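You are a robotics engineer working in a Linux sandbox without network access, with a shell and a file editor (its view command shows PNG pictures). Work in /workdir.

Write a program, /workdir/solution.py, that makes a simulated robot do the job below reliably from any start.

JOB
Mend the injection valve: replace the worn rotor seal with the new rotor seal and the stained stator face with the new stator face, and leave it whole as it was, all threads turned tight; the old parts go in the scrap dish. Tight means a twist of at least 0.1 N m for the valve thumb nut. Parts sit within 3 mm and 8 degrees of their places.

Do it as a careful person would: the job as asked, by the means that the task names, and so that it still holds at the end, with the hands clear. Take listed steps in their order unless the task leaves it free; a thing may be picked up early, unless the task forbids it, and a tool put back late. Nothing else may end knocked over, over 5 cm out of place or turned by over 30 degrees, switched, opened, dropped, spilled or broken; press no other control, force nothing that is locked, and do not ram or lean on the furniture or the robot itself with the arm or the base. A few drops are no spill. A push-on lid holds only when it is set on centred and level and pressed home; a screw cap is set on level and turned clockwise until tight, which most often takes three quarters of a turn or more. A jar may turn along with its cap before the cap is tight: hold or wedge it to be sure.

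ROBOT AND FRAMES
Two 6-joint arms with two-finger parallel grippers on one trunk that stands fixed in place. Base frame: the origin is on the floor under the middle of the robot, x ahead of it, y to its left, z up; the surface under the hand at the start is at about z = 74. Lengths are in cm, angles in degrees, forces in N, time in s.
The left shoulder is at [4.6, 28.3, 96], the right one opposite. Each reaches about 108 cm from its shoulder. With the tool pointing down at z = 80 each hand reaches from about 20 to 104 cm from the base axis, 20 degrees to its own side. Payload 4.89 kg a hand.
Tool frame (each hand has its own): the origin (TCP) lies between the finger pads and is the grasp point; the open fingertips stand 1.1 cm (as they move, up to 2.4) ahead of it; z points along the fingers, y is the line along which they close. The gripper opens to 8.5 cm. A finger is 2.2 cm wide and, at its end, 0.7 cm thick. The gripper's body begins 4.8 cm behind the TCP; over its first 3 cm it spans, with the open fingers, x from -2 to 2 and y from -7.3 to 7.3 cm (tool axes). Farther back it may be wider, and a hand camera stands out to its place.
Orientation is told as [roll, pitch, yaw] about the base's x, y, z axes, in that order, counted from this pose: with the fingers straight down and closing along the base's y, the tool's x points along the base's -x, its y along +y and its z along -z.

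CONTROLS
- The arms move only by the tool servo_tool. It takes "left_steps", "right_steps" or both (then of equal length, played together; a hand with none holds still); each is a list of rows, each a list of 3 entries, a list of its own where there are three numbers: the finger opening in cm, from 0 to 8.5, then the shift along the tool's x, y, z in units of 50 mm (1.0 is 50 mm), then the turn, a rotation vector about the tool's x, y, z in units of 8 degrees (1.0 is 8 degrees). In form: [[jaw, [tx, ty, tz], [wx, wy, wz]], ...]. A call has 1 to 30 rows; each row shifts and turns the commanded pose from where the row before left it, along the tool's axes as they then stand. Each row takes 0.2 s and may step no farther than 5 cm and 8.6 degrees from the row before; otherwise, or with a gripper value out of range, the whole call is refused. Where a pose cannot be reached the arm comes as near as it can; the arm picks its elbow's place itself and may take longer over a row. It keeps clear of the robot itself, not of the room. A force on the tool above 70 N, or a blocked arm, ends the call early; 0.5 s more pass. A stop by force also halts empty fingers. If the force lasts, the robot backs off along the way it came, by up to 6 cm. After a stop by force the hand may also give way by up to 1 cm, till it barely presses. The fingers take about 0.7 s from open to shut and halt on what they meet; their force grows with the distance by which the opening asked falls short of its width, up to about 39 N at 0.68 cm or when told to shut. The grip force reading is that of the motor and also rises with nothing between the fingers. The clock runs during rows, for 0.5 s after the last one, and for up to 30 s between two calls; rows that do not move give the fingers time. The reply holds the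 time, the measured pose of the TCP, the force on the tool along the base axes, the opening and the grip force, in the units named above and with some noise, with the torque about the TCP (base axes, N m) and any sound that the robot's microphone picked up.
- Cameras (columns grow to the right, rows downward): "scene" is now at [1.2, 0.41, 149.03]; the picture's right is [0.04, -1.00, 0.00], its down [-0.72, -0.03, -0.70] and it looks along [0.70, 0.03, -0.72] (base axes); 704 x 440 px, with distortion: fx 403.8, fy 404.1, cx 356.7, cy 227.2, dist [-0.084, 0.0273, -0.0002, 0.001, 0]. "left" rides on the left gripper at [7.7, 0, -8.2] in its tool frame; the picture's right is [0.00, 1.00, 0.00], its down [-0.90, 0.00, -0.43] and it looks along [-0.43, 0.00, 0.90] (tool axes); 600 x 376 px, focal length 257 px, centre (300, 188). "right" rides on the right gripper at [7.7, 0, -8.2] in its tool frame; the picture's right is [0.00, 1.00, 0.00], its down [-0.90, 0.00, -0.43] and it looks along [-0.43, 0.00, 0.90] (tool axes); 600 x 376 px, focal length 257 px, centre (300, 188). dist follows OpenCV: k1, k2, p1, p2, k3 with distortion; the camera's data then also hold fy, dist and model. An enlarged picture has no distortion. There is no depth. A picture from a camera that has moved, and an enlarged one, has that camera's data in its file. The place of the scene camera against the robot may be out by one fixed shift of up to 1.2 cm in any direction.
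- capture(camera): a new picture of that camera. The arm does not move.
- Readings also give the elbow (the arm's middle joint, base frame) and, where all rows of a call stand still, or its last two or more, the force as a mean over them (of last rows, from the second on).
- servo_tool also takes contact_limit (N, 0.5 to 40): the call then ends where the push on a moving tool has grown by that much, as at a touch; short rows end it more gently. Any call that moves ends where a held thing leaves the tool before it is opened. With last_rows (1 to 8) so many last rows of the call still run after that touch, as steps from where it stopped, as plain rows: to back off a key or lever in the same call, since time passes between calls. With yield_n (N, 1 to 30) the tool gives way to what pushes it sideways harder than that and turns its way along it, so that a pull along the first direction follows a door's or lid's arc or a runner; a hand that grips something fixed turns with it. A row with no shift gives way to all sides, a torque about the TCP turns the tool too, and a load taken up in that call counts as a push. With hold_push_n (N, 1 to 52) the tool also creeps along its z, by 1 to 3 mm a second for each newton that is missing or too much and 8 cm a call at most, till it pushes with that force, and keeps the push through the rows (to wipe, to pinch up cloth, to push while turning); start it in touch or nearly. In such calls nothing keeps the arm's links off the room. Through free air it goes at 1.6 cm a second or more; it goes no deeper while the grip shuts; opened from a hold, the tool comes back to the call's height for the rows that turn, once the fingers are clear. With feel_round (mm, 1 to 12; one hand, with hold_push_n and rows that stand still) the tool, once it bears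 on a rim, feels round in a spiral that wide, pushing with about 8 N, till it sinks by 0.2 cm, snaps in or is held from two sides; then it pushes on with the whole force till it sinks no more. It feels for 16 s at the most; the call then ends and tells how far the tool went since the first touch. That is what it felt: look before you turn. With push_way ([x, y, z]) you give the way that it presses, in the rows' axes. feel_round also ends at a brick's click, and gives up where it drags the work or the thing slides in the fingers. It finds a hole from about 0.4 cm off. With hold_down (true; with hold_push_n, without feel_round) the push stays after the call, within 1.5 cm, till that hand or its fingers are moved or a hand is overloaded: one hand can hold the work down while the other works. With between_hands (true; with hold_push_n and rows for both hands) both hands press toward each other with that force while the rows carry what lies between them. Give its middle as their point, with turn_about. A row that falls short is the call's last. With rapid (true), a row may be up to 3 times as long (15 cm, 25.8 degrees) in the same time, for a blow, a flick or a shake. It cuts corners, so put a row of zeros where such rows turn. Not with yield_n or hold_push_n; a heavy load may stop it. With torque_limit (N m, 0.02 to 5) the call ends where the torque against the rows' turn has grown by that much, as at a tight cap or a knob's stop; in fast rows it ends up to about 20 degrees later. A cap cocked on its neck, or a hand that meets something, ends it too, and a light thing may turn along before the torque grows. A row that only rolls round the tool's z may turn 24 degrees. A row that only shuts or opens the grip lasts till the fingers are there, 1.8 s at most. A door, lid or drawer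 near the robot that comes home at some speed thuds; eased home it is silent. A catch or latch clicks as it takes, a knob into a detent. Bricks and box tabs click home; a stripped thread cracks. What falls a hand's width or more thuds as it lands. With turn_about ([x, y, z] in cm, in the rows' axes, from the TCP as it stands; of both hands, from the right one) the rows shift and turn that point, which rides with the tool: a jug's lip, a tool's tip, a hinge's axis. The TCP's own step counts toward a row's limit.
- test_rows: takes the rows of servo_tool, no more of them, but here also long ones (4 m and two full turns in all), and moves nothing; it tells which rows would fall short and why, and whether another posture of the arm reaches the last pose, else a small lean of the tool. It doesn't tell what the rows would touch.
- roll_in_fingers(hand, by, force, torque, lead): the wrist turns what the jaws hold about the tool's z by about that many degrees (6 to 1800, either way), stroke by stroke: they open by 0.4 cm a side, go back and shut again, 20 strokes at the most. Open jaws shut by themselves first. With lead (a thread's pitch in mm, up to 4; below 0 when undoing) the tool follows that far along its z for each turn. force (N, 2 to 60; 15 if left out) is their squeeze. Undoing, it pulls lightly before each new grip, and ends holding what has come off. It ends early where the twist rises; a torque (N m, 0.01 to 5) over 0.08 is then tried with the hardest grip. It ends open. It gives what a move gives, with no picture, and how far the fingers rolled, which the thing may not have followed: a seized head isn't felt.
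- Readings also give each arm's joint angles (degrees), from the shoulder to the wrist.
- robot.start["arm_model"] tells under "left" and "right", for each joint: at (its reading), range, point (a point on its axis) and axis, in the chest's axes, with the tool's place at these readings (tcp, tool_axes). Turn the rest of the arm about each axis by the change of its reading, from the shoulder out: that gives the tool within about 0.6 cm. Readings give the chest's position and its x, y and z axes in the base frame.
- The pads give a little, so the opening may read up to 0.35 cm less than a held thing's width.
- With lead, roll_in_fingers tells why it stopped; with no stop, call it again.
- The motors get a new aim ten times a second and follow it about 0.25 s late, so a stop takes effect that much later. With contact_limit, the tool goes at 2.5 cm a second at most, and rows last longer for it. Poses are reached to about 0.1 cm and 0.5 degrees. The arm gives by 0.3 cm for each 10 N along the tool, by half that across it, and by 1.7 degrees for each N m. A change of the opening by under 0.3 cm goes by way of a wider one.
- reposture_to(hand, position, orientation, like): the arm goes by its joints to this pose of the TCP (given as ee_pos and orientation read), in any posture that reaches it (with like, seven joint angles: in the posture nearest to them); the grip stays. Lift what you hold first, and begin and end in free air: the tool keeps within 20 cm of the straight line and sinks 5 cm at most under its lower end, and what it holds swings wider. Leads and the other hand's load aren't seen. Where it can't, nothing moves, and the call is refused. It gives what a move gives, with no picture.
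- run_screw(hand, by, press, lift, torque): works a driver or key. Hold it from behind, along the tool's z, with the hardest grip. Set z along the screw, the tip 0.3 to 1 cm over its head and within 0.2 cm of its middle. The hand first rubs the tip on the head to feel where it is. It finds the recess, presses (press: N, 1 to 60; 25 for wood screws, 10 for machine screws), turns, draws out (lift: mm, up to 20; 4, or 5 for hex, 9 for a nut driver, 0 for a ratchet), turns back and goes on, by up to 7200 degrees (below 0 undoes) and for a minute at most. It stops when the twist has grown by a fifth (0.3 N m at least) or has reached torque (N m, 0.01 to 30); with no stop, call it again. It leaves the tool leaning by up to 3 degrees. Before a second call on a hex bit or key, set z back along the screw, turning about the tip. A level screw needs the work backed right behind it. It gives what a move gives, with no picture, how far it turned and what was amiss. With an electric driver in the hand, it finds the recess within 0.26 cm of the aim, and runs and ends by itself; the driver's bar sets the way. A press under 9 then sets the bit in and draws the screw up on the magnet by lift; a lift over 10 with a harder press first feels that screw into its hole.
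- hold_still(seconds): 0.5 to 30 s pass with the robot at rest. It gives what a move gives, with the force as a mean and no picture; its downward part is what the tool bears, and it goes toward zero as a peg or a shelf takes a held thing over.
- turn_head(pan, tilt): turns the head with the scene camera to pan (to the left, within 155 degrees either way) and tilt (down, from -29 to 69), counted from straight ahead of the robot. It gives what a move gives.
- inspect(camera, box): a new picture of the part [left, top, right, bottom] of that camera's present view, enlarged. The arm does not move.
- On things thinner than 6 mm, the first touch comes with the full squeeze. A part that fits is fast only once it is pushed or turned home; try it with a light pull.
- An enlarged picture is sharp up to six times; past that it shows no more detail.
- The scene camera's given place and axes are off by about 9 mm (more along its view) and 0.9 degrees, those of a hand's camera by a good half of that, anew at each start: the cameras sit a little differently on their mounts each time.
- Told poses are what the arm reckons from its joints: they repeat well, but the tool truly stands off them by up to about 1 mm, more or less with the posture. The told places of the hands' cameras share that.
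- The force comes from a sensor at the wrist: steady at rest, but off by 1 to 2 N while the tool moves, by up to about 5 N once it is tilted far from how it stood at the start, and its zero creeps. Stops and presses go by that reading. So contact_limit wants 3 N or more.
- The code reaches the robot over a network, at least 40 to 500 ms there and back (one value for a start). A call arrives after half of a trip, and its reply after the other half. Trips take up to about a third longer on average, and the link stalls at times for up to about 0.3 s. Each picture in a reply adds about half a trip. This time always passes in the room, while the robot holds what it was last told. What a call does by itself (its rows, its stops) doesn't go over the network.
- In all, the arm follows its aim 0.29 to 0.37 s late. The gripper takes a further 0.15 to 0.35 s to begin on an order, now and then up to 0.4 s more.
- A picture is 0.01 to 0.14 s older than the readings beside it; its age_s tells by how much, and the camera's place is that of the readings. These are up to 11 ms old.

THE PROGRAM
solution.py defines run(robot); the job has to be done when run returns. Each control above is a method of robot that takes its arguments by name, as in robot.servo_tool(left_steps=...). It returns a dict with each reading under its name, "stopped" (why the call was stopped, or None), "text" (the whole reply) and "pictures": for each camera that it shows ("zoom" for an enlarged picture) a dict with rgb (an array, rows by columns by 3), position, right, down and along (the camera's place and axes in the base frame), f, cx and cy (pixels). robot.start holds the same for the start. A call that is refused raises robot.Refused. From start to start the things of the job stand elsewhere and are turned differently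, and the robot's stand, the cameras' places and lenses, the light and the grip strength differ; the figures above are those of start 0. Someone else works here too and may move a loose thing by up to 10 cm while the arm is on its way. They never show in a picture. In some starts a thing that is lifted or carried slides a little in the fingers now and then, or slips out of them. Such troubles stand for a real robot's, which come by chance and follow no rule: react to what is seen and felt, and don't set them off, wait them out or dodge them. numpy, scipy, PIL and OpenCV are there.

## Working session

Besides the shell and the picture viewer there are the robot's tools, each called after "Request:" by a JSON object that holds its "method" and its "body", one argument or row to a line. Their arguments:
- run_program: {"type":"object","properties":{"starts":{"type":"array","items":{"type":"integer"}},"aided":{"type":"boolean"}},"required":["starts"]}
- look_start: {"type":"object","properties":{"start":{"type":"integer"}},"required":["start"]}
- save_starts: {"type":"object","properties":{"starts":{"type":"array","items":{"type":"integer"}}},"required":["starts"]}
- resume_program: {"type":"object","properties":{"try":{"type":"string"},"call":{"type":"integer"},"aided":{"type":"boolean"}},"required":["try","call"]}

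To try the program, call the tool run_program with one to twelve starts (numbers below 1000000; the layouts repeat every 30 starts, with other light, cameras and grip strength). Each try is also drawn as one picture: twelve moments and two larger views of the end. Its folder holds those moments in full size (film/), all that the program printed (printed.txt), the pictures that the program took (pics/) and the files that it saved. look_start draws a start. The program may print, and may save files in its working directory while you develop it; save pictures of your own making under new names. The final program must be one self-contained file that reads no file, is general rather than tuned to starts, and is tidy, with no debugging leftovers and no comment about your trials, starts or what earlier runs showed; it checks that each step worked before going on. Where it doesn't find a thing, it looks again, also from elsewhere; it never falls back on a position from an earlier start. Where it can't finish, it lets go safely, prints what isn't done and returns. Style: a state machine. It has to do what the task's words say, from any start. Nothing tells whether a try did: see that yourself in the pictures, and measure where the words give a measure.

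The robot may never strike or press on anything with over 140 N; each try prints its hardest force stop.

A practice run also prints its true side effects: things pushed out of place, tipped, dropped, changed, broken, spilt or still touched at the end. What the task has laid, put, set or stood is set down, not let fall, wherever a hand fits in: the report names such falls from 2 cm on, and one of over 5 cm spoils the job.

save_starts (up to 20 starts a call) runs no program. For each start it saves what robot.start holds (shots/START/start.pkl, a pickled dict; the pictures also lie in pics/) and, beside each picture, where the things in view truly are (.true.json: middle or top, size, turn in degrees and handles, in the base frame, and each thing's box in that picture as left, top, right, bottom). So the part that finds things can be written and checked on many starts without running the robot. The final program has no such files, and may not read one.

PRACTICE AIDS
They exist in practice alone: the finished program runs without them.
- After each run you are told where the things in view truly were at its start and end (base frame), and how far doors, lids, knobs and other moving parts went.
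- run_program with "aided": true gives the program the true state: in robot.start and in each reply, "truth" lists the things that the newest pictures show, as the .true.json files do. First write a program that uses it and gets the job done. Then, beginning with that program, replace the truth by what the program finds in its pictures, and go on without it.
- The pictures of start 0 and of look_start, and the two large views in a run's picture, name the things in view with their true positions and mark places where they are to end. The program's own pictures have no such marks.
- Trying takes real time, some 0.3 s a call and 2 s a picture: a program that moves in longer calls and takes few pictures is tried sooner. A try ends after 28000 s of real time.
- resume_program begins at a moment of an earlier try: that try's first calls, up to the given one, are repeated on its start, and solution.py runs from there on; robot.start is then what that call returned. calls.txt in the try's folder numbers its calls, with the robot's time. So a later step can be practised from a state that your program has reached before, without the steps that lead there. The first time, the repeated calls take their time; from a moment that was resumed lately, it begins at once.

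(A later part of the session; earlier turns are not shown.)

```bash
cd /workdir; sed -n 1,480p src/f_job.py
```

```text
# ---------------------------------------------------------------- ways to hold a part

GRASP_SLACK = 1.6       # how much wider than a part the fingers come down over it
FINGER_HALF = 1.1
LEANS = (-35.0, 55.0)   # how far the hand can lean either way with its fingertips at the bench
ALL_YAWS = np.arange(0, 360, 7.5)


def grasp_height(shape):
    """Height of the TCP over the top of an upright part that it holds."""
    return shape.finger_gap + fingertip(2 * shape.radius) - shape.height


def held_plainly(part):
    """Whether the part sits upright, centred and at the usual depth in the fingers."""
    x, _, z = part.grip.p
    return part.grip.tilt > 174 and abs(x) < 0.45 and abs(z - grasp_height(part.shape)) < 0.35


def resting_lean(part):
    """The lean at which the held part can rest on the bench, and its quarter turns from upright then."""
    x, y, z = part.grip.R[:, 2]
    if abs(y) > 0.7:        # held by its ends
        return 0.0, 1
    tilt, middle = np.degrees(np.arctan2(x, -z)), np.mean(LEANS)
    lean = wrap(tilt - middle, 90) + middle
    return lean, int(round((tilt - lean) / 90) + 1) % 4 - 1


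def waist_over(shape, foot, quarters):
    return foot + shape.waist_height(np.cos(quarters * np.pi / 2)) * UP


def resting_tool(part, foot, yaw):
    """The tool pose that has the held part resting on the point `foot`."""
    lean, quarters = resting_lean(part)
    return tool_around(waist_over(part.shape, foot, quarters), part.shape.waist_of(part.grip), yaw, lean)


def quarter_turn(shape, foot, yaw, quarters):
    """Tool poses before and after the turn that brings a part on `foot` a quarter nearer to upright.

    The pads reach as far down the part as their corners allow in both poses.
    """
    sense, margin = int(np.sign(quarters)), 0.2
    leans = LEANS[::sense]
    waists = [waist_over(shape, foot, k) for k in (quarters, quarters - sense)]
    lean, waist = leans[quarters % 2], waists[quarters % 2]        # where it stands on an end
    low = -np.sign(lean)
    aside = max(0.3, 2 * FINGER_HALF * np.cos(np.radians(lean)) - shape.radius + margin)
    corner = foot + margin * UP - low * aside * heading(yaw)
    tool = tool_around(corner, [low * FINGER_HALF, 0, fingertip(2 * shape.radius)], yaw, lean)
    held = tool.inverse().place(waist)
    return [tool_around(point, held, yaw, angle) for point, angle in zip(waists, leans)]


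def awkward_grasps(part):
    """(cost, tool pose, width) for ways to take a part that lies anyhow, or close to something."""
    shape, axis, waist = part.shape, part.pose.R[:, 2], part.shape.waist_of(part.pose)
    yaws = ALL_YAWS[::2] if abs(axis[2]) > 0.99 else bearing(axis) + np.array([0, 180])
    ways = [(0.0, waist, yaw, 2 * shape.radius) for yaw in yaws]
    if abs(axis[2]) < 0.3:
        ways += [(0.4, part.pose.p - shape.height / 2 * axis, yaw + 90, shape.height) for yaw in yaws]
    deep = min(0.75, shape.waist_height(axis[2]) - 0.3)
    for (cost, point, yaw, width), lean, shift, depth in product(ways, (0, 18, -18, 35), (0, 0.6, -0.6), (deep, 0.1)):
        yield (cost + 0.008 * abs(lean) + 0.4 * abs(shift) + 0.6 * (deep - depth),
               tool_around(point, [shift, 0, fingertip(width) - depth], yaw, lean), width)


# ---------------------------------------------------------------- the job

TORQUES = (0.25, 0.2, 0.16)     # N m to which a nut is turned; the lower ones if the fingers slip
STROKE = 300.0
SPIRAL = [radius * heading(angle) for radius, angles in
          ((0, [0]), (0.2, range(0, 360, 90)), (0.33, range(45, 360, 90))) for angle in angles]
HEAD_TURNS = ((0, 0), (15, 3), (-15, 3), (0, 10), (0, -10), (30, 0), (-30, 0))
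TRIES = 10              # setbacks allowed on one step


class Mender:
    """The state machine. Each state is a method that returns the next state."""

    def __init__(self, robot):
        self.robot = robot
        self.arms = [Arm(robot, side) for side in ("left", "right")]
        self.arm, self.part, self.goal = None, None, "loose"
        self.valve = self.tray = self.dish = self.scene = self.scene_fix = None
        self.floor = TABLE_HEIGHT + TRAY_THICKNESS
        self.head_turns = iter(HEAD_TURNS)
        self.setbacks = {}

        face_seat = upright([0, 0, -STATOR.height])
        seal_seat = upright([0, 0, BODY_TOP + NEW_SEAL.height])
        self.nuts = [Part(f"{which} thumb nut", NUT, upright([side * STUD_OFFSET, 0, NUT.height]), "valve")
                     for which, side in (("first", 1), ("second", -1))]
        self.stator = Part("stator", STATOR, upright([0, 0, 0]), "valve")
        self.old_face = Part("stained stator face", OLD_FACE, face_seat, "valve")
        self.old_seal = Part("worn rotor seal", OLD_SEAL, seal_seat, "valve")
        self.new_seal = Part("new rotor seal", NEW_SEAL, seal_seat, "loose")
        self.new_face = Part("new stator face", NEW_FACE, face_seat, "loose")
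        self.scrap = [self.old_face, self.old_seal]
        self.parts = [*self.nuts, self.stator, *self.scrap, self.new_seal, self.new_face]
        self.steps = ([(part, "loose") for part in (*self.nuts, self.stator)]
                      + [(part, "dish") for part in self.scrap]
                      + [(part, "valve") for part in (self.new_seal, self.new_face, self.stator, *self.nuts)])

    def run(self, state=None):
        state = state or self.survey
        while state:
            log("STATE", state.__name__, self.part and self.part.name, self.arm and self.arm.side)  #DBG
            try:
                state = state()
            except (Setback, self.robot.Refused) as trouble:
                state = self.after_setback(trouble)
            except Hopeless as trouble:
                state = self.give_up(trouble)

    # ------------------------------------------------------------ what is where

    @property
    def cruise(self):
        """TCP height at which the hand and its load clear the valve."""
        return self.floor - TRAY_FLOOR + NUT.height + 3.6

    @staticmethod
    def seat_of(part, arm):
        return arm.valve @ part.seat

    def in_dish(self, point):
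        return Block(self.dish, 0, np.divide(DISH_SIZE, 2)).level_distance(point) < 0

    def top_disc(self):
        return max((part for part in self.parts if part.where == "valve" and part.shape.on_studs),
                   key=lambda part: part.seat.p[2], default=None)

    def ground(self, point):
        """Height of what a part lying here rests on."""
        if apart(point, self.valve.p) < STATOR.radius:
            disc = self.top_disc()
            return self.valve.p[2] + (disc.seat.p[2] if disc else BODY_TOP)
        if Block(self.valve, 0, np.divide(PLATE_SIZE, 2)).level_distance(point) < 0:
            return self.valve.p[2] + PLATE_TOP
        if self.in_dish(point):
            return self.floor + DISH_FLOOR
        if Block(self.tray, 0, np.divide(TRAY_SIZE, 2)).level_distance(point) < 0:
            return self.floor
        return self.floor - TRAY_THICKNESS

    def lying_about(self, but):
        """Blocks for the other parts that are off the valve and whose places are known."""
        blocks = []
        for part in self.parts:
            if part is not but and part.where in ("loose", "dish") and part.pose:
                waist = part.shape.waist_of(part.pose)
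                top = waist[2] + part.shape.waist_height(-part.pose.R[2, 2])
                blocks.append(Block(upright(waist), top, rounding=part.shape.radius))
        return blocks

    def blocks(self, but=None):
        """Everything that the hand must keep clear of."""
        z = self.valve.p[2]
        blocks = [Block(self.valve, z + BODY_TOP, rounding=3.0),
                  Block(self.valve, z + COLLAR_TOP, rounding=4.0),
                  Block(self.valve, z + PLATE_TOP, np.divide(PLATE_SIZE, 2))]
        blocks += [Block(self.valve @ nut.seat, z + STUD_TIP, rounding=0.25) for nut in self.nuts]
        blocks += [Block(self.valve @ part.seat, z + part.seat.p[2], rounding=part.shape.radius)
                   for part in self.parts if part.where == "valve"]
        blocks += walls(self.dish, DISH_SIZE, 0.8, self.floor + DISH_RIM)
        blocks += walls(self.tray, TRAY_SIZE, 0.6, self.floor + 0.4)
        for behind in np.arange(1.0, 14.0, 1.5):            # the leaflet leans back behind the tray
            blocks.append(Block(self.tray @ upright([0, -(TRAY_SIZE[1] / 2 + behind + 10), 0]),
                                self.floor + 1.75 * behind, (35, 10)))
        return blocks + self.lying_about(but)

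    def vacant(self, part, points):
        """Whether no other part, and no piece of the valve, is known to be at these points."""
        column = Block(self.valve, self.ground(self.valve.p), rounding=3.0)
        return np.all([block.distance(points) > 0 for block in [column] + self.lying_about(part)], 0)

    def on_bench(self, points, margin=12.0):
        """Whether points lie on or near the tray, and in front of the leaflet."""
        local = (points - self.tray.p) @ self.tray.R
        return ((np.abs(local[..., 0]) < TRAY_SIZE[0] / 2 + margin)
                & (local[..., 1] < TRAY_SIZE[1] / 2 + margin)
                & (local[..., 1] > -TRAY_SIZE[1] / 2 - min(margin, 1)))

    def behind_valve(self, eye, points):
        """Whether the valve's column stands between a camera and these points."""
        rays = points - eye
        top = max((self.valve.p[2] + NUT.height + 0.3 - eye[2]) / rays[..., 2].mean(), 0)
        along = ((self.valve.p - eye)[:2] * rays[..., :2]).sum(-1) / (rays[..., :2] ** 2).sum(-1)
        nearest = eye + np.clip(along, top, 1)[..., None] * rays
        return np.linalg.norm((nearest - self.valve.p)[..., :2], axis=-1) < 3.5

    # ------------------------------------------------------------ shared moves and looks

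    def park(self, arm):
        if not arm.parked:
            arm.travel(tool_down([42, np.copysign(45, arm.base[1]), 103], 0), self.cruise, OPEN)
            arm.parked = True

    def use(self, arm):
        """Make this the working arm, with the other one out of the way."""
        for other in self.arms:
            if other is not arm:
                self.park(other)
        self.arm = arm
        return arm

    def hover(self, arm, point, height, wrist=0.0):
        """Bring the hand over a point, or as near as it reaches, to look at it."""
        point = arm.within_reach(at_height(point, height))
        arm.travel(tool_down(point, arm.plane(point) + wrist), self.cruise, None if arm.load else OPEN)

    def serves(self, arm, place, part):
        """Whether the arm can work at the valve, at the dish or at a point of the bench."""
        if not isinstance(place, str):
            return arm.ceiling(place) >= self.floor + 7
        if place == "valve":
            return arm.ceiling(self.seat_of(part, arm).p) >= self.cruise
        return place == "loose" or arm.ceiling(self.dish_spot(part)) >= self.floor + 9

    def choose_arm(self, part, source):
        """An arm that reaches the part, and its goal too if there is one that does; else None."""
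        able = [arm for arm in self.arms if self.serves(arm, source, part)]
        return max(able, default=None, key=lambda arm: (self.serves(arm, self.goal, part),
                                                        arm.ceiling(self.valve.p) + 4 * (arm is self.arm)))

    def best_tool(self, arm, tools, opening, part, liked):
        """Of some tool poses, the one with the most room round the hand; returns room and pose."""
        blocks, hand = self.blocks(part), hand_points(opening)
        rated = [(clearance(tool, hand, blocks), tool) for tool in tools if arm.reaches(tool)]
        return max(rated, key=lambda item: item[0] - 0.002 * abs(arm.wrist(item[1]) - liked), default=(-9.0, None))

    def scene_view(self, point, half):
        return View(enlarged(self.robot, "scene", View(self.scene, self.scene_fix), point, half), self.scene_fix)

    def tray_views(self):
        return [self.scene_view(self.tray.place([side * 17, 0, 0]), 23) for side in (1, -1)]

    def look_for(self, arm, shape, guess, half, freedoms=SLIDE):
        """The pose of an upright part near a guess, from a new picture of the hand's camera, or None."""
        return upright_part(arm.zoom(guess.p, shape.radius + half + 0.3), shape, guess, half, freedoms)

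    def seated(self, arm, part):
        """The part's pose if the camera shows it in its place on the valve, else None."""
        seat, shape = self.seat_of(part, arm), part.shape
        pose = self.look_for(arm, shape, seat, 0.8, LOOSE if shape.on_studs else SLIDE)
        if not pose or abs(pose.p[2] - seat.p[2]) > 0.2 or pose.tilt > 3:
            return None
        if part is self.new_seal and (apart(pose.p, seat.p) > 0.28
                                      or abs(wrap(pose.spin - seat.spin, shape.period)) > 7):
            return None
        self.follow_valve(arm, part, pose)
        return pose

    def follow_valve(self, arm, part, pose):
        """Correct the valve's pose by that of a part on it, for the valve can slide on the tray."""
        seat = self.seat_of(part, arm)
        shift = at_height(pose.p - seat.p, 0)
        spin = wrap(pose.spin - seat.spin, 180) if part.shape.on_studs else 0.0
        for holder in (self, *self.arms):
            holder.valve = upright(holder.valve.p + shift, holder.valve.spin + spin)

    def grasp(self, arm, part, pose, width=None):
        """Shut the fingers on the part and make sure that it is between them."""
        width = width or 2 * part.shape.radius
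        arm.set_jaw(0)
        found = arm.opening
        if abs(found - width + 0.08) > 0.3:
            arm.set_jaw(max(width, found) + 1.0)
            raise Setback(f"the fingers shut to {found:.1f} cm on the {part.name}")
        part.grip = arm.tool.inverse() @ pose
        part.grip.p[1] -= part.shape.waist_of(part.grip)[1]
        arm.load, arm.load_width = part, found

    # ------------------------------------------------------------ states: finding the job

    def survey(self):
        """Find tray, valve and dish with the scene camera."""
        for arm in self.arms:
            self.park(arm)
        pan, tilt = self.robot.start["head pan, tilt"]
        for pan_by, tilt_by in self.head_turns:
            if pan_by or tilt_by:
                self.robot.turn_head(pan=pan + pan_by, tilt=tilt + tilt_by)
            self.scene = pictured(self.robot.capture(camera="scene"))["pictures"]["scene"]
            self.scene_fix = np.zeros(6)
            if self.find_bench():
                return self.calibrate_hands
        raise Hopeless("the valve, its tray and the scrap dish were not all found")

    def find_bench(self):
        whole = View(self.scene)
        outlines = [outline(whole, patch, self.floor) for patch in patches(is_blue(whole.image), 3000)]
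        trays = [pose for pose, size in outlines if np.abs(size - TRAY_SIZE).max() < 7]
        if not trays:
            return False
        self.tray, z = trays[0], self.floor - TRAY_FLOOR
        view = self.scene_view(self.tray.p, 36)
        nuts = nut_pair(view, z + 1.2, lambda point: self.on_bench(point, -5.0))
        dishes = self.dishes_in(view, 3.5)
        log("  bench", self.tray.p, self.tray.spin, nuts and nuts.p, [d.p for d in dishes])  #DBG
        if not nuts or not dishes:
            return False
        self.valve, self.dish = upright(at_height(nuts.p, z), nuts.spin), dishes[0]
        return True

    def dishes_in(self, view, slack):
        """Red patches of the dish's size; in a slanting view its wall makes it wider by up to `slack`."""
        found = [outline(view, patch, self.floor + DISH_RIM - 0.3) for patch in patches(is_red(view.image), 1000)]
        return [pose for pose, size in found if np.all((size - DISH_SIZE > -1.3) & (size - DISH_SIZE < slack))]

    def calibrate_hands(self):
        """Find each hand camera's true mount, and with it the valve's exact pose."""
        for arm in sorted(self.arms, key=lambda arm: arm.ceiling(self.valve.p)):
            if arm.valve is None:
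                self.calibrate_hand(self.use(arm))
            self.adopt(arm.valve)
        return self.take_stock

    def calibrate_hand(self, arm):
        valve, sights = self.valve, []
        for ahead, aside, rise, wrist in ((-2, 0, 10, 0), (-1, 4, 6.5, 0), (-1, -4, 6.5, 0), (0, 0, 5.5, -90),
                                          (0, 0, 7.5, -155), (0, 0, 5.5, 100)):
            point = valve.p + turn(UP, arm.plane(valve.p)) @ [ahead, aside, rise]
            self.hover(arm, point, point[2], wrist)
            sights += self.sight_stator(arm, valve, 2.0 if sights else 5.5)
            if sights:
                valve = upright(at_height(sights[0][1].p, valve.p[2]))
        sights = max(([sight for sight in sights if abs(wrap(sight[1].spin - spin, 180)) < 6]
                      for spin in range(0, 180, 2)), key=len)
        if len(sights) < 4:
            raise Setback(f"the {arm.side} camera did not see the stator well")
        fix, valve, miss = calibrate(sights, STATOR, valve.p[2])
        if miss > 0.03:
            raise Setback(f"the views of the {arm.side} camera do not agree")
        if arm.ceiling(valve.p) > self.cruise - 0.5:
            nut = min((valve.place(nut.seat.p) for nut in self.nuts), key=lambda p: apart(p, arm.base))
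            valve = upright(at_height(valve.p, self.feel_top(arm, nut) - NUT.height), valve.spin)
            arm.set_jaw(OPEN)
            for yaw in (valve.spin - 90, valve.spin + 90):      # as close as a held part is seen
                tool = tool_down(valve.p + 1.5 * UP, yaw)
                if arm.reaches(tool):
                    arm.travel(tool, valve.p[2] + 4)
                    sights += [sight for sight in self.sight_stator(arm, valve, 2.0)
                               if abs(wrap(sight[1].spin - valve.spin, 180)) < 6]
            fix, valve, _ = calibrate(sights, STATOR, valve.p[2])
        arm.fix, arm.valve = fix, upright(valve.p, valve.spin % 180)
        log("  fix", np.round(fix[:3], 2), np.round(np.degrees(fix[3:]), 2), np.round(valve.p, 2), valve.spin, miss)  #DBG

    @staticmethod
    def sight_stator(arm, guess, half):
        """One sight of the stator for the calibration, in a list that is empty if it was not seen."""
        view = arm.zoom(guess.p, STATOR.radius + half)
        pose, share, marks = spot(view, STATOR, guess, half, np.arange(-2.4, 2.5, 0.6), LOOSE)[0]
        log("  calib", np.round(pose.p, 2), "%.1f %.1f %.2f %.2f" % (pose.spin, pose.tilt, share, marks))  #DBG
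        if share < 0.65 or marks < 0.12 or pose.tilt > 6:
            return []
        return [(view, pose, *find_edges(view, STATOR, pose, 0.05)[:2])]

    def feel_top(self, arm, top):
        """The height of a nut's top, from a touch of the shut fingers near where it is expected."""
        touch = tool_down(top + fingertip(0) * UP, yaw_of(arm.aim))
        arm.travel(raised(touch, 1.2), self.cruise, 0)
        if not arm.feel(raised(touch, -1.2), 3, 0.1):
            raise Setback("no thumb nut was felt")
        z = arm.tool.p[2] - fingertip(0)
        arm.move(raised(arm.aim, 1.2))
        return z

    def adopt(self, valve):
        """Take over the valve's exact pose, and shift what the scene camera showed along with it."""
        shift = valve.p - self.valve.p
        self.scene_fix[:3] += Arm.camera_of(self.scene).R.T @ shift
        self.tray, self.dish = (Pose(pose.p + shift, pose.R) for pose in (self.tray, self.dish))
        self.valve, self.floor = valve, valve.p[2] + TRAY_FLOOR

    def take_stock(self):
        """Note where the new parts lie, so that nothing is set down on them."""
        views = self.tray_views()
        for part in (self.new_face, self.new_seal):
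            for score, point in self.leads_in(views, part)[:1]:
                if score > 1.2:
                    part.pose = upright(point)
        return self.next_step

    def find_valve(self):
        """Look for the valve all round its last place, from several sides."""
        arm, disc = self.arm, self.top_disc()
        for wrist in (0, -90, 90) if disc else ():
            self.hover(arm, self.valve.p, self.cruise + 6, wrist)
            pose = self.look_for(arm, disc.shape, self.seat_of(disc, arm), 11.0)
            if pose:
                self.follow_valve(arm, disc, pose)
                break
        return self.next_step

    # ------------------------------------------------------------ states: deciding

    def next_step(self):
        while self.steps and self.steps[0][0].where == self.steps[0][1]:
            self.steps.pop(0)
        if not self.steps:
            return self.check_dish
        self.part, self.goal = self.steps[0]
        if self.part.where == "hand":
            return self.deliver
        if self.part.where != "valve":
            return self.approach
        arm = self.choose_arm(self.part, "valve")
        if arm is None:
            raise Hopeless("the valve is out of reach")
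        self.use(arm)
        return self.unscrew if self.part.shape is NUT else self.lift_off

    def deliver(self):
        if not held_plainly(self.part):
            return self.stand_up
        if self.goal == "loose" or not self.serves(self.arm, self.goal, self.part):
            return self.lay_aside
        return self.discard if self.goal == "dish" else self.fit

    def after_setback(self, trouble):
        log("SETBACK", trouble)  #DBG
        print("Setback:", trouble)
        count = self.setbacks[len(self.steps)] = self.setbacks.get(len(self.steps), 0) + 1
        for arm in self.arms:
            arm.rest()
            arm.aim = arm.tool
        if isinstance(trouble, Dropped):
            part = self.arm.load
            part.leave("lost", self.arm.tool @ part.grip)
            self.arm.load = None
            self.arm.set_jaw(self.arm.load_width + 0.6)
        if count > TRIES:
            return self.give_up(trouble)
        if any(arm.valve is None for arm in self.arms):
            return self.survey
        return getattr(trouble, "remedy", None) or self.next_step

    # ------------------------------------------------------------ states: taking apart

    def over_nut(self, arm, nut, wrist, rise):
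        point = self.seat_of(nut, arm).p + (grasp_height(NUT) + rise) * UP
        return tool_down(point, arm.plane(point) + wrist)

    def unscrew(self):
        """Turn the nut anticlockwise stroke by stroke until a light pull lifts it."""
        arm, nut = self.arm, self.part
        arm.travel(self.over_nut(arm, nut, -STROKE / 2, 2.8), self.cruise, 2 * NUT.radius + 1.0)
        self.seated(arm, self.stator)
        if not any(self.look_for(arm, NUT, raised(self.seat_of(nut, arm), rise), 0.8) for rise in (0, NUT_THREAD)):
            raise Setback(f"the {nut.name} is not seen on its stud", self.find_valve)
        rise = 0.0
        arm.settle(self.over_nut(arm, nut, -STROKE / 2, 2.0))
        if arm.feel(self.over_nut(arm, nut, -STROKE / 2, rise), 8):
            raise Setback(f"the fingers met something at the {nut.name}")
        for _ in range(16):
            self.grasp(arm, nut, raised(self.seat_of(nut, arm), rise))
            arm.play(arm.roll_rows(-STROKE))
            rise = min(rise + NUT_PITCH * STROKE / 360, NUT_THREAD)
            before = arm.tool.p[2]
            arm.play(arm.rows_to(raised(arm.aim, 0.55), 0.3) + arm.jaw_rows(0, 2))
            if arm.tool.p[2] - before > 0.33:
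                break
            arm.load = None
            arm.play(arm.rows_to(self.over_nut(arm, nut, STROKE / 2, rise), 0.6))
            arm.play(arm.jaw_rows(2 * NUT.radius + 0.9) + arm.roll_rows(STROKE))
        else:
            raise Hopeless(f"the {nut.name} does not come off")
        nut.where = "hand"
        arm.rise_to(self.cruise, 0.5)
        return self.lay_aside

    def lift_off(self):
        """Take the topmost part, with the fingers closing across the studs, and draw it up off them."""
        arm, part, shape = self.arm, self.part, self.part.shape

        def holding():
```

```bash
cd /workdir; sed -n 481,941p src/f_job.py
```

```text
            point = self.seat_of(part, arm).p + grasp_height(shape) * UP
            turns = (-90,) if shape.on_studs else (0, 180)
            return min((tool_down(point, arm.valve.spin + angle) for angle in turns),
                       key=lambda tool: abs(arm.wrist(tool)))

        arm.travel(raised(holding(), self.cruise - holding().p[2]), self.cruise, 2 * shape.radius + GRASP_SLACK)
        pose = self.seated(arm, part)
        if not pose:
            arm.move(raised(arm.aim, -2.0))
            pose = self.seated(arm, part)
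        if not pose:
            raise Setback(f"the {part.name} is not seen on the valve", self.find_valve)
        if part is self.old_seal:
            self.new_seal.seat = upright(part.seat.p, pose.spin - arm.valve.spin)
        tool = holding()
        arm.settle(raised(tool, shape.height + 0.3))
        if arm.feel(tool, 8):
            raise Setback(f"the fingers met something at the {part.name}")
        self.grasp(arm, part, upright(self.seat_of(part, arm).p, pose.spin))
        if all(arm.feel(Pose(at_height(arm.aim.p, self.cruise), arm.aim.R), 20) for _ in range(4)):
            arm.let_go()
            raise Hopeless(f"the {part.name} sticks on the valve")
        part.where = "hand"
        self.log_grip(arm, part)  #DBG
        return self.deliver

    # ------------------------------------------------------------ states: setting down

    def clear_spots(self, arm, part):
        """Points of the tray with room for the part, within reach of whichever arm takes it next."""
        clear, step = False, 0.5
        for view in self.tray_views():
            image, points = view.flattened(self.tray, np.divide(TRAY_SIZE, 2), step)
            clear |= is_blue(image) & view.shows(points)
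        clear = cv2.morphologyEx(clear.astype(np.uint8), cv2.MORPH_CLOSE, np.ones((2, 2), np.uint8))
        for block in self.blocks(part):
            clear[block.level_distance(points) < 0] = 0
        room = cv2.distanceTransform(np.pad(clear, 1), cv2.DIST_L2, 5)[1:-1, 1:-1] * step - part.shape.radius
        away = np.linalg.norm((points - self.valve.p)[..., :2], axis=-1)
        behind = np.maximum(0, (points - self.valve.p)[..., 0])
        merit = np.where(room > 1.2, 200 + 15 * np.minimum(room, 3.5) - away - 2 * behind, 0)
        takers = [other for other in self.arms if self.serves(other, self.goal, part)]
        users = [arm] if arm in takers else [arm] + takers[:1]
        for pixel, score in peaks(merit, 3, 400):
            point = at_height(points[pixel], self.floor)
            if score > 0 and all(self.serves(user, point + 3 * heading(bearing(point - user.base)), part)
                                 for user in users):
                yield point

    def lower(self, arm, part, tool):
        """Lower the held part until it rests, which it should at this tool pose, and let go."""
        touched = arm.feel(raised(tool, 0.5), 5) or arm.feel(raised(tool, -0.9), 3, 0.12)
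        if not touched or arm.tool.p[2] > tool.p[2] + 1.1:
            raise Setback(f"the {part.name} did not come to rest")
        part.leave("loose" if held_plainly(part) else "lost", tool @ part.grip)
        arm.let_go()

    def set_down(self, arm, part, tool):
        arm.travel(raised(tool, 3.0), self.cruise)
        self.log_grip(arm, part)  #DBG
        self.lower(arm, part, tool)

    def best_resting_tool(self, arm, part, foot, slack):
        return self.best_tool(arm, [resting_tool(part, foot, yaw) for yaw in ALL_YAWS],
                              2 * part.shape.radius + slack, part, arm.wrist(arm.aim))

    def lay_aside(self):
        """Set the held part down on a clear piece of the tray."""
        arm, part = self.arm, self.part
        for foot in self.clear_spots(arm, part):
            room, tool = self.best_resting_tool(arm, part, foot, GRASP_SLACK)
            if room > 0.8:
                self.set_down(arm, part, tool)
                arm.rise_to(self.cruise)
                return self.next_step
        self.hover(arm, self.tray.place([np.copysign(30, arm.base[1]), 25, 0]), self.cruise)
        raise Setback(f"no room is seen for the {part.name}")

    def turning_place(self, arm, part, quarters):
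        """A clear spot and a yaw at which the hand can lean both ways."""
        blocks, hand = self.blocks(part), hand_points(2 * part.shape.radius + 1.0)
        for foot in self.clear_spots(arm, part):
            for wrist in (90, -90, 0, 45, -45, 135, -135):
                yaw = arm.plane(foot) + wrist
                tools = [resting_tool(part, foot, yaw)] + quarter_turn(part.shape, foot, yaw, quarters)
                if (all(arm.reaches(raised(tool, 6)) and clearance(tool, hand, blocks) > 1.0 for tool in tools)
                        and arm.can_pass([raised(straightened(tools[0]), 6)] + tools)):
                    return foot, yaw
        raise Setback(f"no room is seen to turn the {part.name} over", self.lay_aside)

    def stand_up(self):
        """Set a part that is held awry on the tray and turn it upright, a quarter turn at a time."""
        arm, part, shape = self.arm, self.part, self.part.shape
        _, quarters = resting_lean(part)
        if quarters == 0 or abs(part.grip.R[1, 2]) > 0.7:
            return self.lay_aside
        foot, yaw = self.turning_place(arm, part, quarters)
        self.set_down(arm, part, resting_tool(part, foot, yaw))
        for left in range(quarters, 0, -np.sign(quarters)):
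            before, after = quarter_turn(shape, foot, yaw, left)
            arm.move(raised(arm.aim, 1.6))
            arm.settle(raised(before, 1.6), 0.08)
            arm.feel(before, 4, 0.15)
            self.grasp(arm, part, part.pose)
            part.where = "hand"
            arm.move(raised(arm.aim, 2.5), 1.0)
            arm.settle(raised(after, 2.5), 0.08)
            self.lower(arm, part, after)
        arm.rise_to(self.cruise)
        return self.approach

    def dish_spot(self, part):
        """Where the part is to stand in the dish: the face off the middle, the seal on the other side."""
        along = -1.4
        if part is self.old_seal:
            along = -np.copysign(4.0, self.dish.inverse().place(self.old_face.pose.p)[0])
        return at_height(self.dish.place([along, 0, 0]), self.floor + DISH_FLOOR)

    def find_dish(self, arm):
        """Look at the dish from over it, following it if it has been moved."""
        for wrist in (0, 0, -60, 60, 0):
            self.hover(arm, self.dish.p, self.cruise + 2, wrist)
            found = self.dishes_in(arm.capture(), 1.8)
            log("  dish", [(np.round(d.p, 1), round(d.spin, 1)) for d in found], "was", np.round(self.dish.p, 1))  #DBG
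            if found:
                self.dish = found[0]
                return
            self.dish = (self.dishes_in(self.scene_view(self.tray.p, 40), 3.5) or [self.dish])[0]
        raise Setback("the scrap dish is not seen")

    def discard(self):
        """Set the old part down in the scrap dish."""
        arm, part = self.arm, self.part
        self.find_dish(arm)
        room, tool = self.best_resting_tool(arm, part, self.dish_spot(part), 1.0)
        log("  space", room)  #DBG
        if room < 0:
            raise Setback(f"the fingers have no room in the dish for the {part.name}", self.lay_aside)
        self.set_down(arm, part, tool)
        self.find_dish(arm)
        if self.in_dish(part.pose.p) and self.look_for(arm, part.shape, part.pose, 1.0):
            part.where = "dish"
        return self.next_step

    # ------------------------------------------------------------ states: fetching

    def leads_in(self, views, part):
        """Places in these views where the part might be, as (score, point), best first."""
        area = upright(at_height(self.tray.p, self.floor + part.shape.height), self.tray.spin)
        others, leads = self.lying_about(part), []
        for view in views:
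            def possible(points, eye=view.eye):
                free = self.on_bench(points) & ~self.behind_valve(eye, points)
                return np.all([free] + [other.level_distance(points) > 0.5 for other in others], 0)

            leads += sightings(view, part.shape, area, np.divide(TRAY_SIZE, 2) + 12, possible)
        log("  leads", part.name, [(round(s, 2), np.round(p[:2], 1)) for s, p in leads])  #DBG
        return sorted(leads, key=lambda lead: -lead[0])

    def examine(self, part, point):
        """Look at a place from above; True if the part is there. Its pose is then known, however it lies."""
        shape, arm = part.shape, self.choose_arm(part, point)
        if arm is None:
            return False
        self.use(arm)
        level = self.ground(point)
        guess = upright(at_height(point, level + shape.height))
        height = self.cruise if apart(point, self.valve.p) < 17 else self.floor + 9
        views, pose = [], None
        for wrist in (0, -120, 120):
            eye = (tool_down(at_height(point, height), arm.plane(point) + wrist) @ arm.mount).p
            if level > self.floor + 3 or not self.behind_valve(eye, guess.p):
                self.hover(arm, point, height, wrist)
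                views.append(arm.zoom(guess.p, shape.radius + 4.5))
                pose = upright_part(views[-1], shape, guess, 4.0)
                if pose and part.where != "lost":
                    break
        else:
            levels = {self.ground(point + away * heading(angle)) for away in (0, 3) for angle in range(0, 360, 45)}
            pose = views and lie_in(views, shape, guess.p, sorted(levels), lambda waists: self.vacant(part, waists))
        if not pose or any(other.level_distance(pose.p) < -0.5 and other.top > pose.p[2] - 0.5
                           for other in self.lying_about(part)):
            return False
        if not part.pose or apart(pose.p, part.pose.p) > 0.35:
            part.bad_yaws.clear()
        part.pose = pose
        if pose.tilt < 1:
            part.pose = upright(pose.p, part.spin + wrap(pose.spin - part.spin, shape.period))
        return True

    def approach(self):
        """Look where the part was last."""
        if self.part.pose and self.examine(self.part, self.part.pose.p):
            return self.found
        return self.search

    def search(self):
        """Look over the bench for the part, from the head and then from the hands."""
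        part, tried, leads = self.part, [], []
        part.pose = None
        for arm in self.arms:
            self.park(arm)
        for place in (None, (12, -4), (-12, -4), (25, 8), (-25, 8), (0, 14)):
            if place is None:
                views = self.tray_views()
            else:
                point = self.tray.place([*place, 0])
                self.hover(self.use(max(self.arms, key=lambda arm: arm.ceiling(point))), point, self.cruise + 8)
                views = [self.arm.capture()]
            leads = sorted(leads + self.leads_in(views, part), key=lambda lead: -lead[0])
            for score, point in leads:
                if score > (0.3 if place == (0, 14) else 0.7) and all(apart(point, p) > 2 for p in tried):
                    tried.append(point)
                    if self.examine(part, point):
                        return self.found
        if self.examine(part, self.valve.p):
            return self.found
        raise Setback(f"the {part.name} is not seen anywhere")

    def found(self):
        """The part may already lie where it is to go; if not, it has to be picked up."""
        arm, part = self.arm, self.part
        if self.goal == "dish" and part.pose.p[2] < self.floor + DISH_RIM + 0.6:
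            if apart(part.pose.p, self.dish.p) < 8:
                self.find_dish(arm)
            if self.in_dish(part.pose.p):
                part.where = "dish"
                return self.next_step
        if part.shape is not NUT and apart(part.pose.p, self.valve.p) < 0.5 and self.seated(arm, part):
            part.where = "valve"
            return self.next_step
        return self.pick_up

    def fitting_seats(self, arm, part, grip):
        """The turns of the part's seat that the arm can bring it to with this grip."""
        seat = self.seat_of(part, arm)
        turns = [0.0] if part is self.stator else np.arange(0, 360, part.shape.period)
        seats = [seat @ upright(STILL, spin) for spin in turns]
        seats = [seat for seat in seats if abs(arm.wrist(seat @ grip.inverse())) <= WRIST_RANGE]
        if not part.shape.on_studs:     # the fingers have to pass between the studs
            return [seat for seat in seats if abs(wrap(yaw_of(seat @ grip.inverse()) - arm.valve.spin, 180)) < 22]
        return seats

    def plain_grasp(self, arm, part):
        """Tool pose and opening with which the fingers come straight down round an upright part, or None."""
        point, width = part.pose.p + grasp_height(part.shape) * UP, 2 * part.shape.radius
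        fitting = fresh = [tool_down(point, yaw) for yaw in ALL_YAWS if part.untried(yaw)]
        liked = arm.wrist(arm.aim)
        if self.goal == "valve" and part.shape is NUT:
            liked = STROKE / 2
        elif self.goal == "valve":
            fitting = [tool for tool in fresh if all(
                self.fitting_seats(arm, part, (tool @ upright(STILL, slack)).inverse() @ part.pose)
                for slack in (-6, 6))]
        for tools, slack, needed in ((fitting, GRASP_SLACK, 0.6), (fitting, 0.9, 0.3), (fresh, 0.9, 0.3)):
            room, tool = self.best_tool(arm, tools, width + slack, part, liked)
            log("  room", slack, round(room, 2), tool and round(yaw_of(tool)))  #DBG
            if room >= needed:
                return tool, width + slack
        return None

    def awkward_grasp(self, arm, part):
        """Tool pose, opening and the part's width for the best grasp of a part that lies anyhow."""
        blocks, options = self.blocks(part), []
        foot = part.shape.waist_of(part.pose)[2] - part.shape.waist_height(part.pose.R[2, 2])
        for (cost, tool, width), slack in product(sorted(awkward_grasps(part), key=lambda way: way[0]), (1.4, 0.7)):
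            cost += 0.4 * (1.4 - slack) + 0.5 * (not part.untried(yaw_of(tool)))
            if arm.reaches(raised(tool, 7)) and all(ROOMY - cost > merit for merit, *_ in options):
                room = clearance(tool, hand_points(width + slack), blocks)
                if room > 0 and tool.place(hand_points(width))[:, 2].min() > foot + 0.1:
                    options.append((room - cost, tool, width + slack, width))
        if not options:
            raise Setback(f"the fingers have no room round the {part.name}")
        log("  awkward", [(round(o[0], 2), round(yaw_of(o[1])), round(180 - o[1].tilt), o[2:]) for o in sorted(options, key=lambda o: -o[0])[:2]])  #DBG
        return max(options, key=lambda option: option[0])[1:]

    def pick_up(self):
        """Come down over a loose part, look once more and take it."""
        arm, part, shape = self.arm, self.part, self.part.shape
        plan = self.plain_grasp(arm, part) if part.pose.tilt < 1 else None
        tool, opening, width = (*plan, 2 * shape.radius) if plan else self.awkward_grasp(arm, part)
        height = self.cruise if apart(part.pose.p, self.valve.p) < 17 or not plan else self.floor + 9
        arm.travel(raised(tool, shape.height + 1.5), height, opening)
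        arm.settle(raised(tool, shape.height + 0.3), 0.08)
        if plan and not part.bad_yaws:
            pose = self.look_for(arm, shape, part.pose, 2.0)
            if not pose or apart(pose.p, part.pose.p) > 0.35:
                part.bad_yaws.append(yaw_of(tool))
                raise Setback(f"the {part.name} is not where it was")
            part.pose, tool = pose, Pose(at_height(pose.p, tool.p[2]), tool.R)
        if arm.feel(tool, 5, 0.3) and arm.tool.p[2] > tool.p[2] + 0.25:
            part.bad_yaws.append(yaw_of(tool))
            raise Setback(f"the fingers met something at the {part.name}")
        self.grasp(arm, part, part.pose, width)
        part.where = "hand"
        part.bad_yaws.clear()
        self.log_grip(arm, part)  #DBG
        arm.rise_to(self.cruise, 1.5)
        return self.deliver

    # ------------------------------------------------------------ states: building up

    def log_grip(self, arm, part):  #DBG
        if not held_plainly(part): return  #DBG
        view = arm.zoom((arm.tool @ part.grip).p, part.shape.radius + 1.0)  #DBG
        tool = arm.tool; guess = tool @ part.grip  #DBG
        pose, share, marks = spot(view, part.shape, guess, 0.8, (0.0, -0.4, -0.8), LOOSE if part.shape.radius > 2 else LEVEL)[0]  #DBG
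        log("  ingrip", part.name, np.round((tool.inverse() @ pose).p - part.grip.p, 2), "spin %.1f tilt %.1f share %.2f marks %.2f" % (wrap(pose.spin - guess.spin, part.shape.period), pose.tilt, share, marks))  #DBG

    def measure_grip(self, arm, part):
        """See how the part sits in the fingers now, for it may have slid."""
        shape = part.shape
        view = arm.zoom((arm.tool @ part.grip).p, shape.radius + 1.0)
        tool = arm.tool
        guess = tool @ part.grip
        pose, share, _ = spot(view, shape, guess, 0.8, (0.0, -0.4, -0.8),
                              LOOSE if shape.on_studs else LEVEL)[0]
        log("  grip", np.round((tool.inverse() @ pose).p - part.grip.p, 2), "spin %.1f tilt %.1f share %.2f" % (wrap(pose.spin - guess.spin, shape.period), pose.tilt, share))  #DBG
        if not shape.on_studs:      # the depth of a small part is known better from the grasp
            unslid, unslid_share, _ = spot(view, shape, guess, 0.8)[0]
            log("  grip unslid", np.round((tool.inverse() @ unslid).p - part.grip.p, 2), "spin %.1f share %.2f" % (wrap(unslid.spin - guess.spin, shape.period), unslid_share))  #DBG
            if abs(pose.p[2] - guess.p[2]) < 0.15 or unslid_share > share:
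                pose, share = unslid, unslid_share
        if share < 0.42:
            raise Setback(f"the {part.name} is not seen well in the fingers", self.lay_aside)
        spin = guess.spin + wrap(pose.spin - guess.spin, shape.period) if shape.marks else guess.spin
        part.grip = tool.inverse() @ Pose(pose.p, pose.R @ turn(UP, spin - pose.spin))
        if not held_plainly(part):
            raise Setback(f"the {part.name} has slid in the fingers", self.lay_aside)

    @staticmethod
    def ease_down(arm, part, seat, mouth, lowest):
        """Lower the held part into a fit that begins `mouth` over its seat, giving way at each touch.

        Returns how far over its seat it has come to rest.
        """
        def rise():
            return (arm.tool @ part.grip).p[2] - seat.p[2]

        stalls = 0
        while stalls < 3:
            before = rise()
            entered = lowest + 0.8 < before < mouth - 0.5
            target = lowest + 0.6 if entered else mouth - 0.7 if before > lowest + 0.8 else lowest - 0.5
            touched = arm.feel(raised(arm.aim, target - before), 5, 0.35 if entered else 0.12)
            if rise() < lowest + 0.12 and (touched or rise() < lowest - 0.3):
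                break
            stalls = stalls + 1 if before - rise() < 0.04 else 0
        log("  eased to", round(rise(), 2))  #DBG
        return rise()

    def fit(self):
        """Bring the held part over its studs or peg and lower it into its place."""
        arm, part, shape = self.arm, self.part, self.part.shape
        if shape is NUT:
            seats = [upright(self.seat_of(part, arm).p, (self.over_nut(arm, part, STROKE / 2, 0) @ part.grip).spin)]
        else:
            seats = self.fitting_seats(arm, part, part.grip)
        if not seats:
            return self.lay_aside
        seat = min(seats, key=lambda seat: abs(arm.wrist(seat @ part.grip.inverse())))
        mouth = (PEG_TIP if shape is NEW_SEAL else STUD_TIP) + shape.height - part.seat.p[2]
        above = STUD_TIP + shape.height - part.seat.p[2] + 1.0
        arm.travel(raised(seat @ part.grip.inverse(), above), self.cruise)
        self.measure_grip(arm, part)
        tool = seat @ part.grip.inverse()
        if shape is NEW_SEAL:
            arm.settle(raised(tool, above), 0.1)
            if arm.feel(raised(tool, mouth + 0.6), 5):
                raise Setback(f"the {part.name} met a stud", self.lay_aside)
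        lowest = NUT_THREAD if shape is NUT else 0.0
        for shift in SPIRAL:
            arm.settle(raised(Pose(tool.p + shift, tool.R), mouth + 0.3))
            rise = self.ease_down(arm, part, seat, mouth, lowest)
            if rise < lowest + 0.25:
                break
            arm.move(raised(arm.aim, mouth + 0.3 - rise))
        else:
            raise Setback(f"the {part.name} does not go into its place", self.lay_aside)
        if shape is NUT:
            return self.screw_on
        arm.let_go()
        part.leave("lost", seat)
        arm.rise_to(self.cruise, 2.0)
        if not self.seated(arm, part):
            raise Setback(f"the {part.name} is not seen in its place")
        part.where = "valve"
        return self.next_step

    def reset_wrist(self, arm, nut, wrist, rise):
        """Let go of the nut and turn the open fingers round it."""
        arm.load = None
        arm.play(arm.jaw_rows(2 * NUT.radius + 0.9) + arm.roll_rows(arm.wrist(arm.aim) - wrist))
        arm.settle(self.over_nut(arm, nut, wrist, rise), 0.08)

    def screw_on(self):
        """Turn the nut clockwise, stroke by stroke, until it is tight, and feel that it is down."""
        arm, nut = self.arm, self.part
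        rise, tight = NUT_THREAD, False
        nut.leave("lost", raised(self.seat_of(nut, arm), rise))
        for stroke in range(12):
            if stroke or abs(nut.grip.p[0]) > 0.12:     # held off its axis, it would drag the valve along
                self.reset_wrist(arm, nut, STROKE / 2, rise)
                self.grasp(arm, nut, raised(self.seat_of(nut, arm), rise))
            arm.play(arm.rows_to(raised(arm.aim, -0.12), 0.3))
            snug = arm.play(arm.roll_rows(STROKE), torque_limit=0.12)
            rise = max(rise - NUT_PITCH * (STROKE / 2 - arm.wrist(arm.aim)) / 360, 0.0)
            log("  screw", round(rise, 2), snug, arm.read("moment"))  #DBG
            if snug or stroke > 8:
                self.reset_wrist(arm, nut, 0, rise)
                tight = any(arm.twist(torque, NUT_PITCH) for torque in TORQUES)
            if tight:
                break
        arm.let_go(0.3)
        seat = self.seat_of(nut, arm)
        arm.move(raised(arm.aim, 2.3), 2.0)
        rise = self.feel_top(arm, seat.p) - seat.p[2]
        log("  nut stands at", round(rise, 2))  #DBG
        if rise > 0.2 or not tight:
            raise Setback(f"the {nut.name} has not come tight on its seat", self.unscrew)
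        nut.where = "valve"
        self.hover(arm, self.valve.p, self.cruise, 0)
        self.seated(arm, self.stator)
        return self.next_step

    # ------------------------------------------------------------ states: ending

    def check_dish(self):
        """See that both old parts are still in the dish."""
        self.goal = "dish"
        self.find_dish(self.use(max(self.arms, key=lambda arm: arm.ceiling(self.dish.p))))
        for part in self.scrap:
            there = self.in_dish(part.pose.p) and self.look_for(self.arm, part.shape, part.pose, 1.0)
            if not there and not part.rechecked:
                part.where, part.rechecked = "lost", True
                self.steps.append((part, "dish"))
        return self.next_step if self.steps else self.finish

    def finish(self):
        for arm in self.arms:
            self.park(arm)
        print("The valve is mended.")

    def give_up(self, trouble):
        """Set down what is held, take the hands away and tell what is left to do."""
        log("GIVE UP", trouble)  #DBG
        print("Stopping:", trouble)
        for arm in self.arms:
            for ending in (self.lay_aside, lambda: arm.feel(raised(arm.aim, -20), 5), arm.let_go):
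                if arm.load:
                    with suppress(Setback, self.robot.Refused):
                        ending()
            with suppress(Setback, self.robot.Refused):
                self.park(arm)
        places = {"loose": "taken off", "dish": "put in the scrap dish", "valve": "fitted"}
        for part, goal in self.steps:
            print(f"Not done: the {part.name} is not {places[goal]}.")


def run(robot):
    Mender(robot).run()
```

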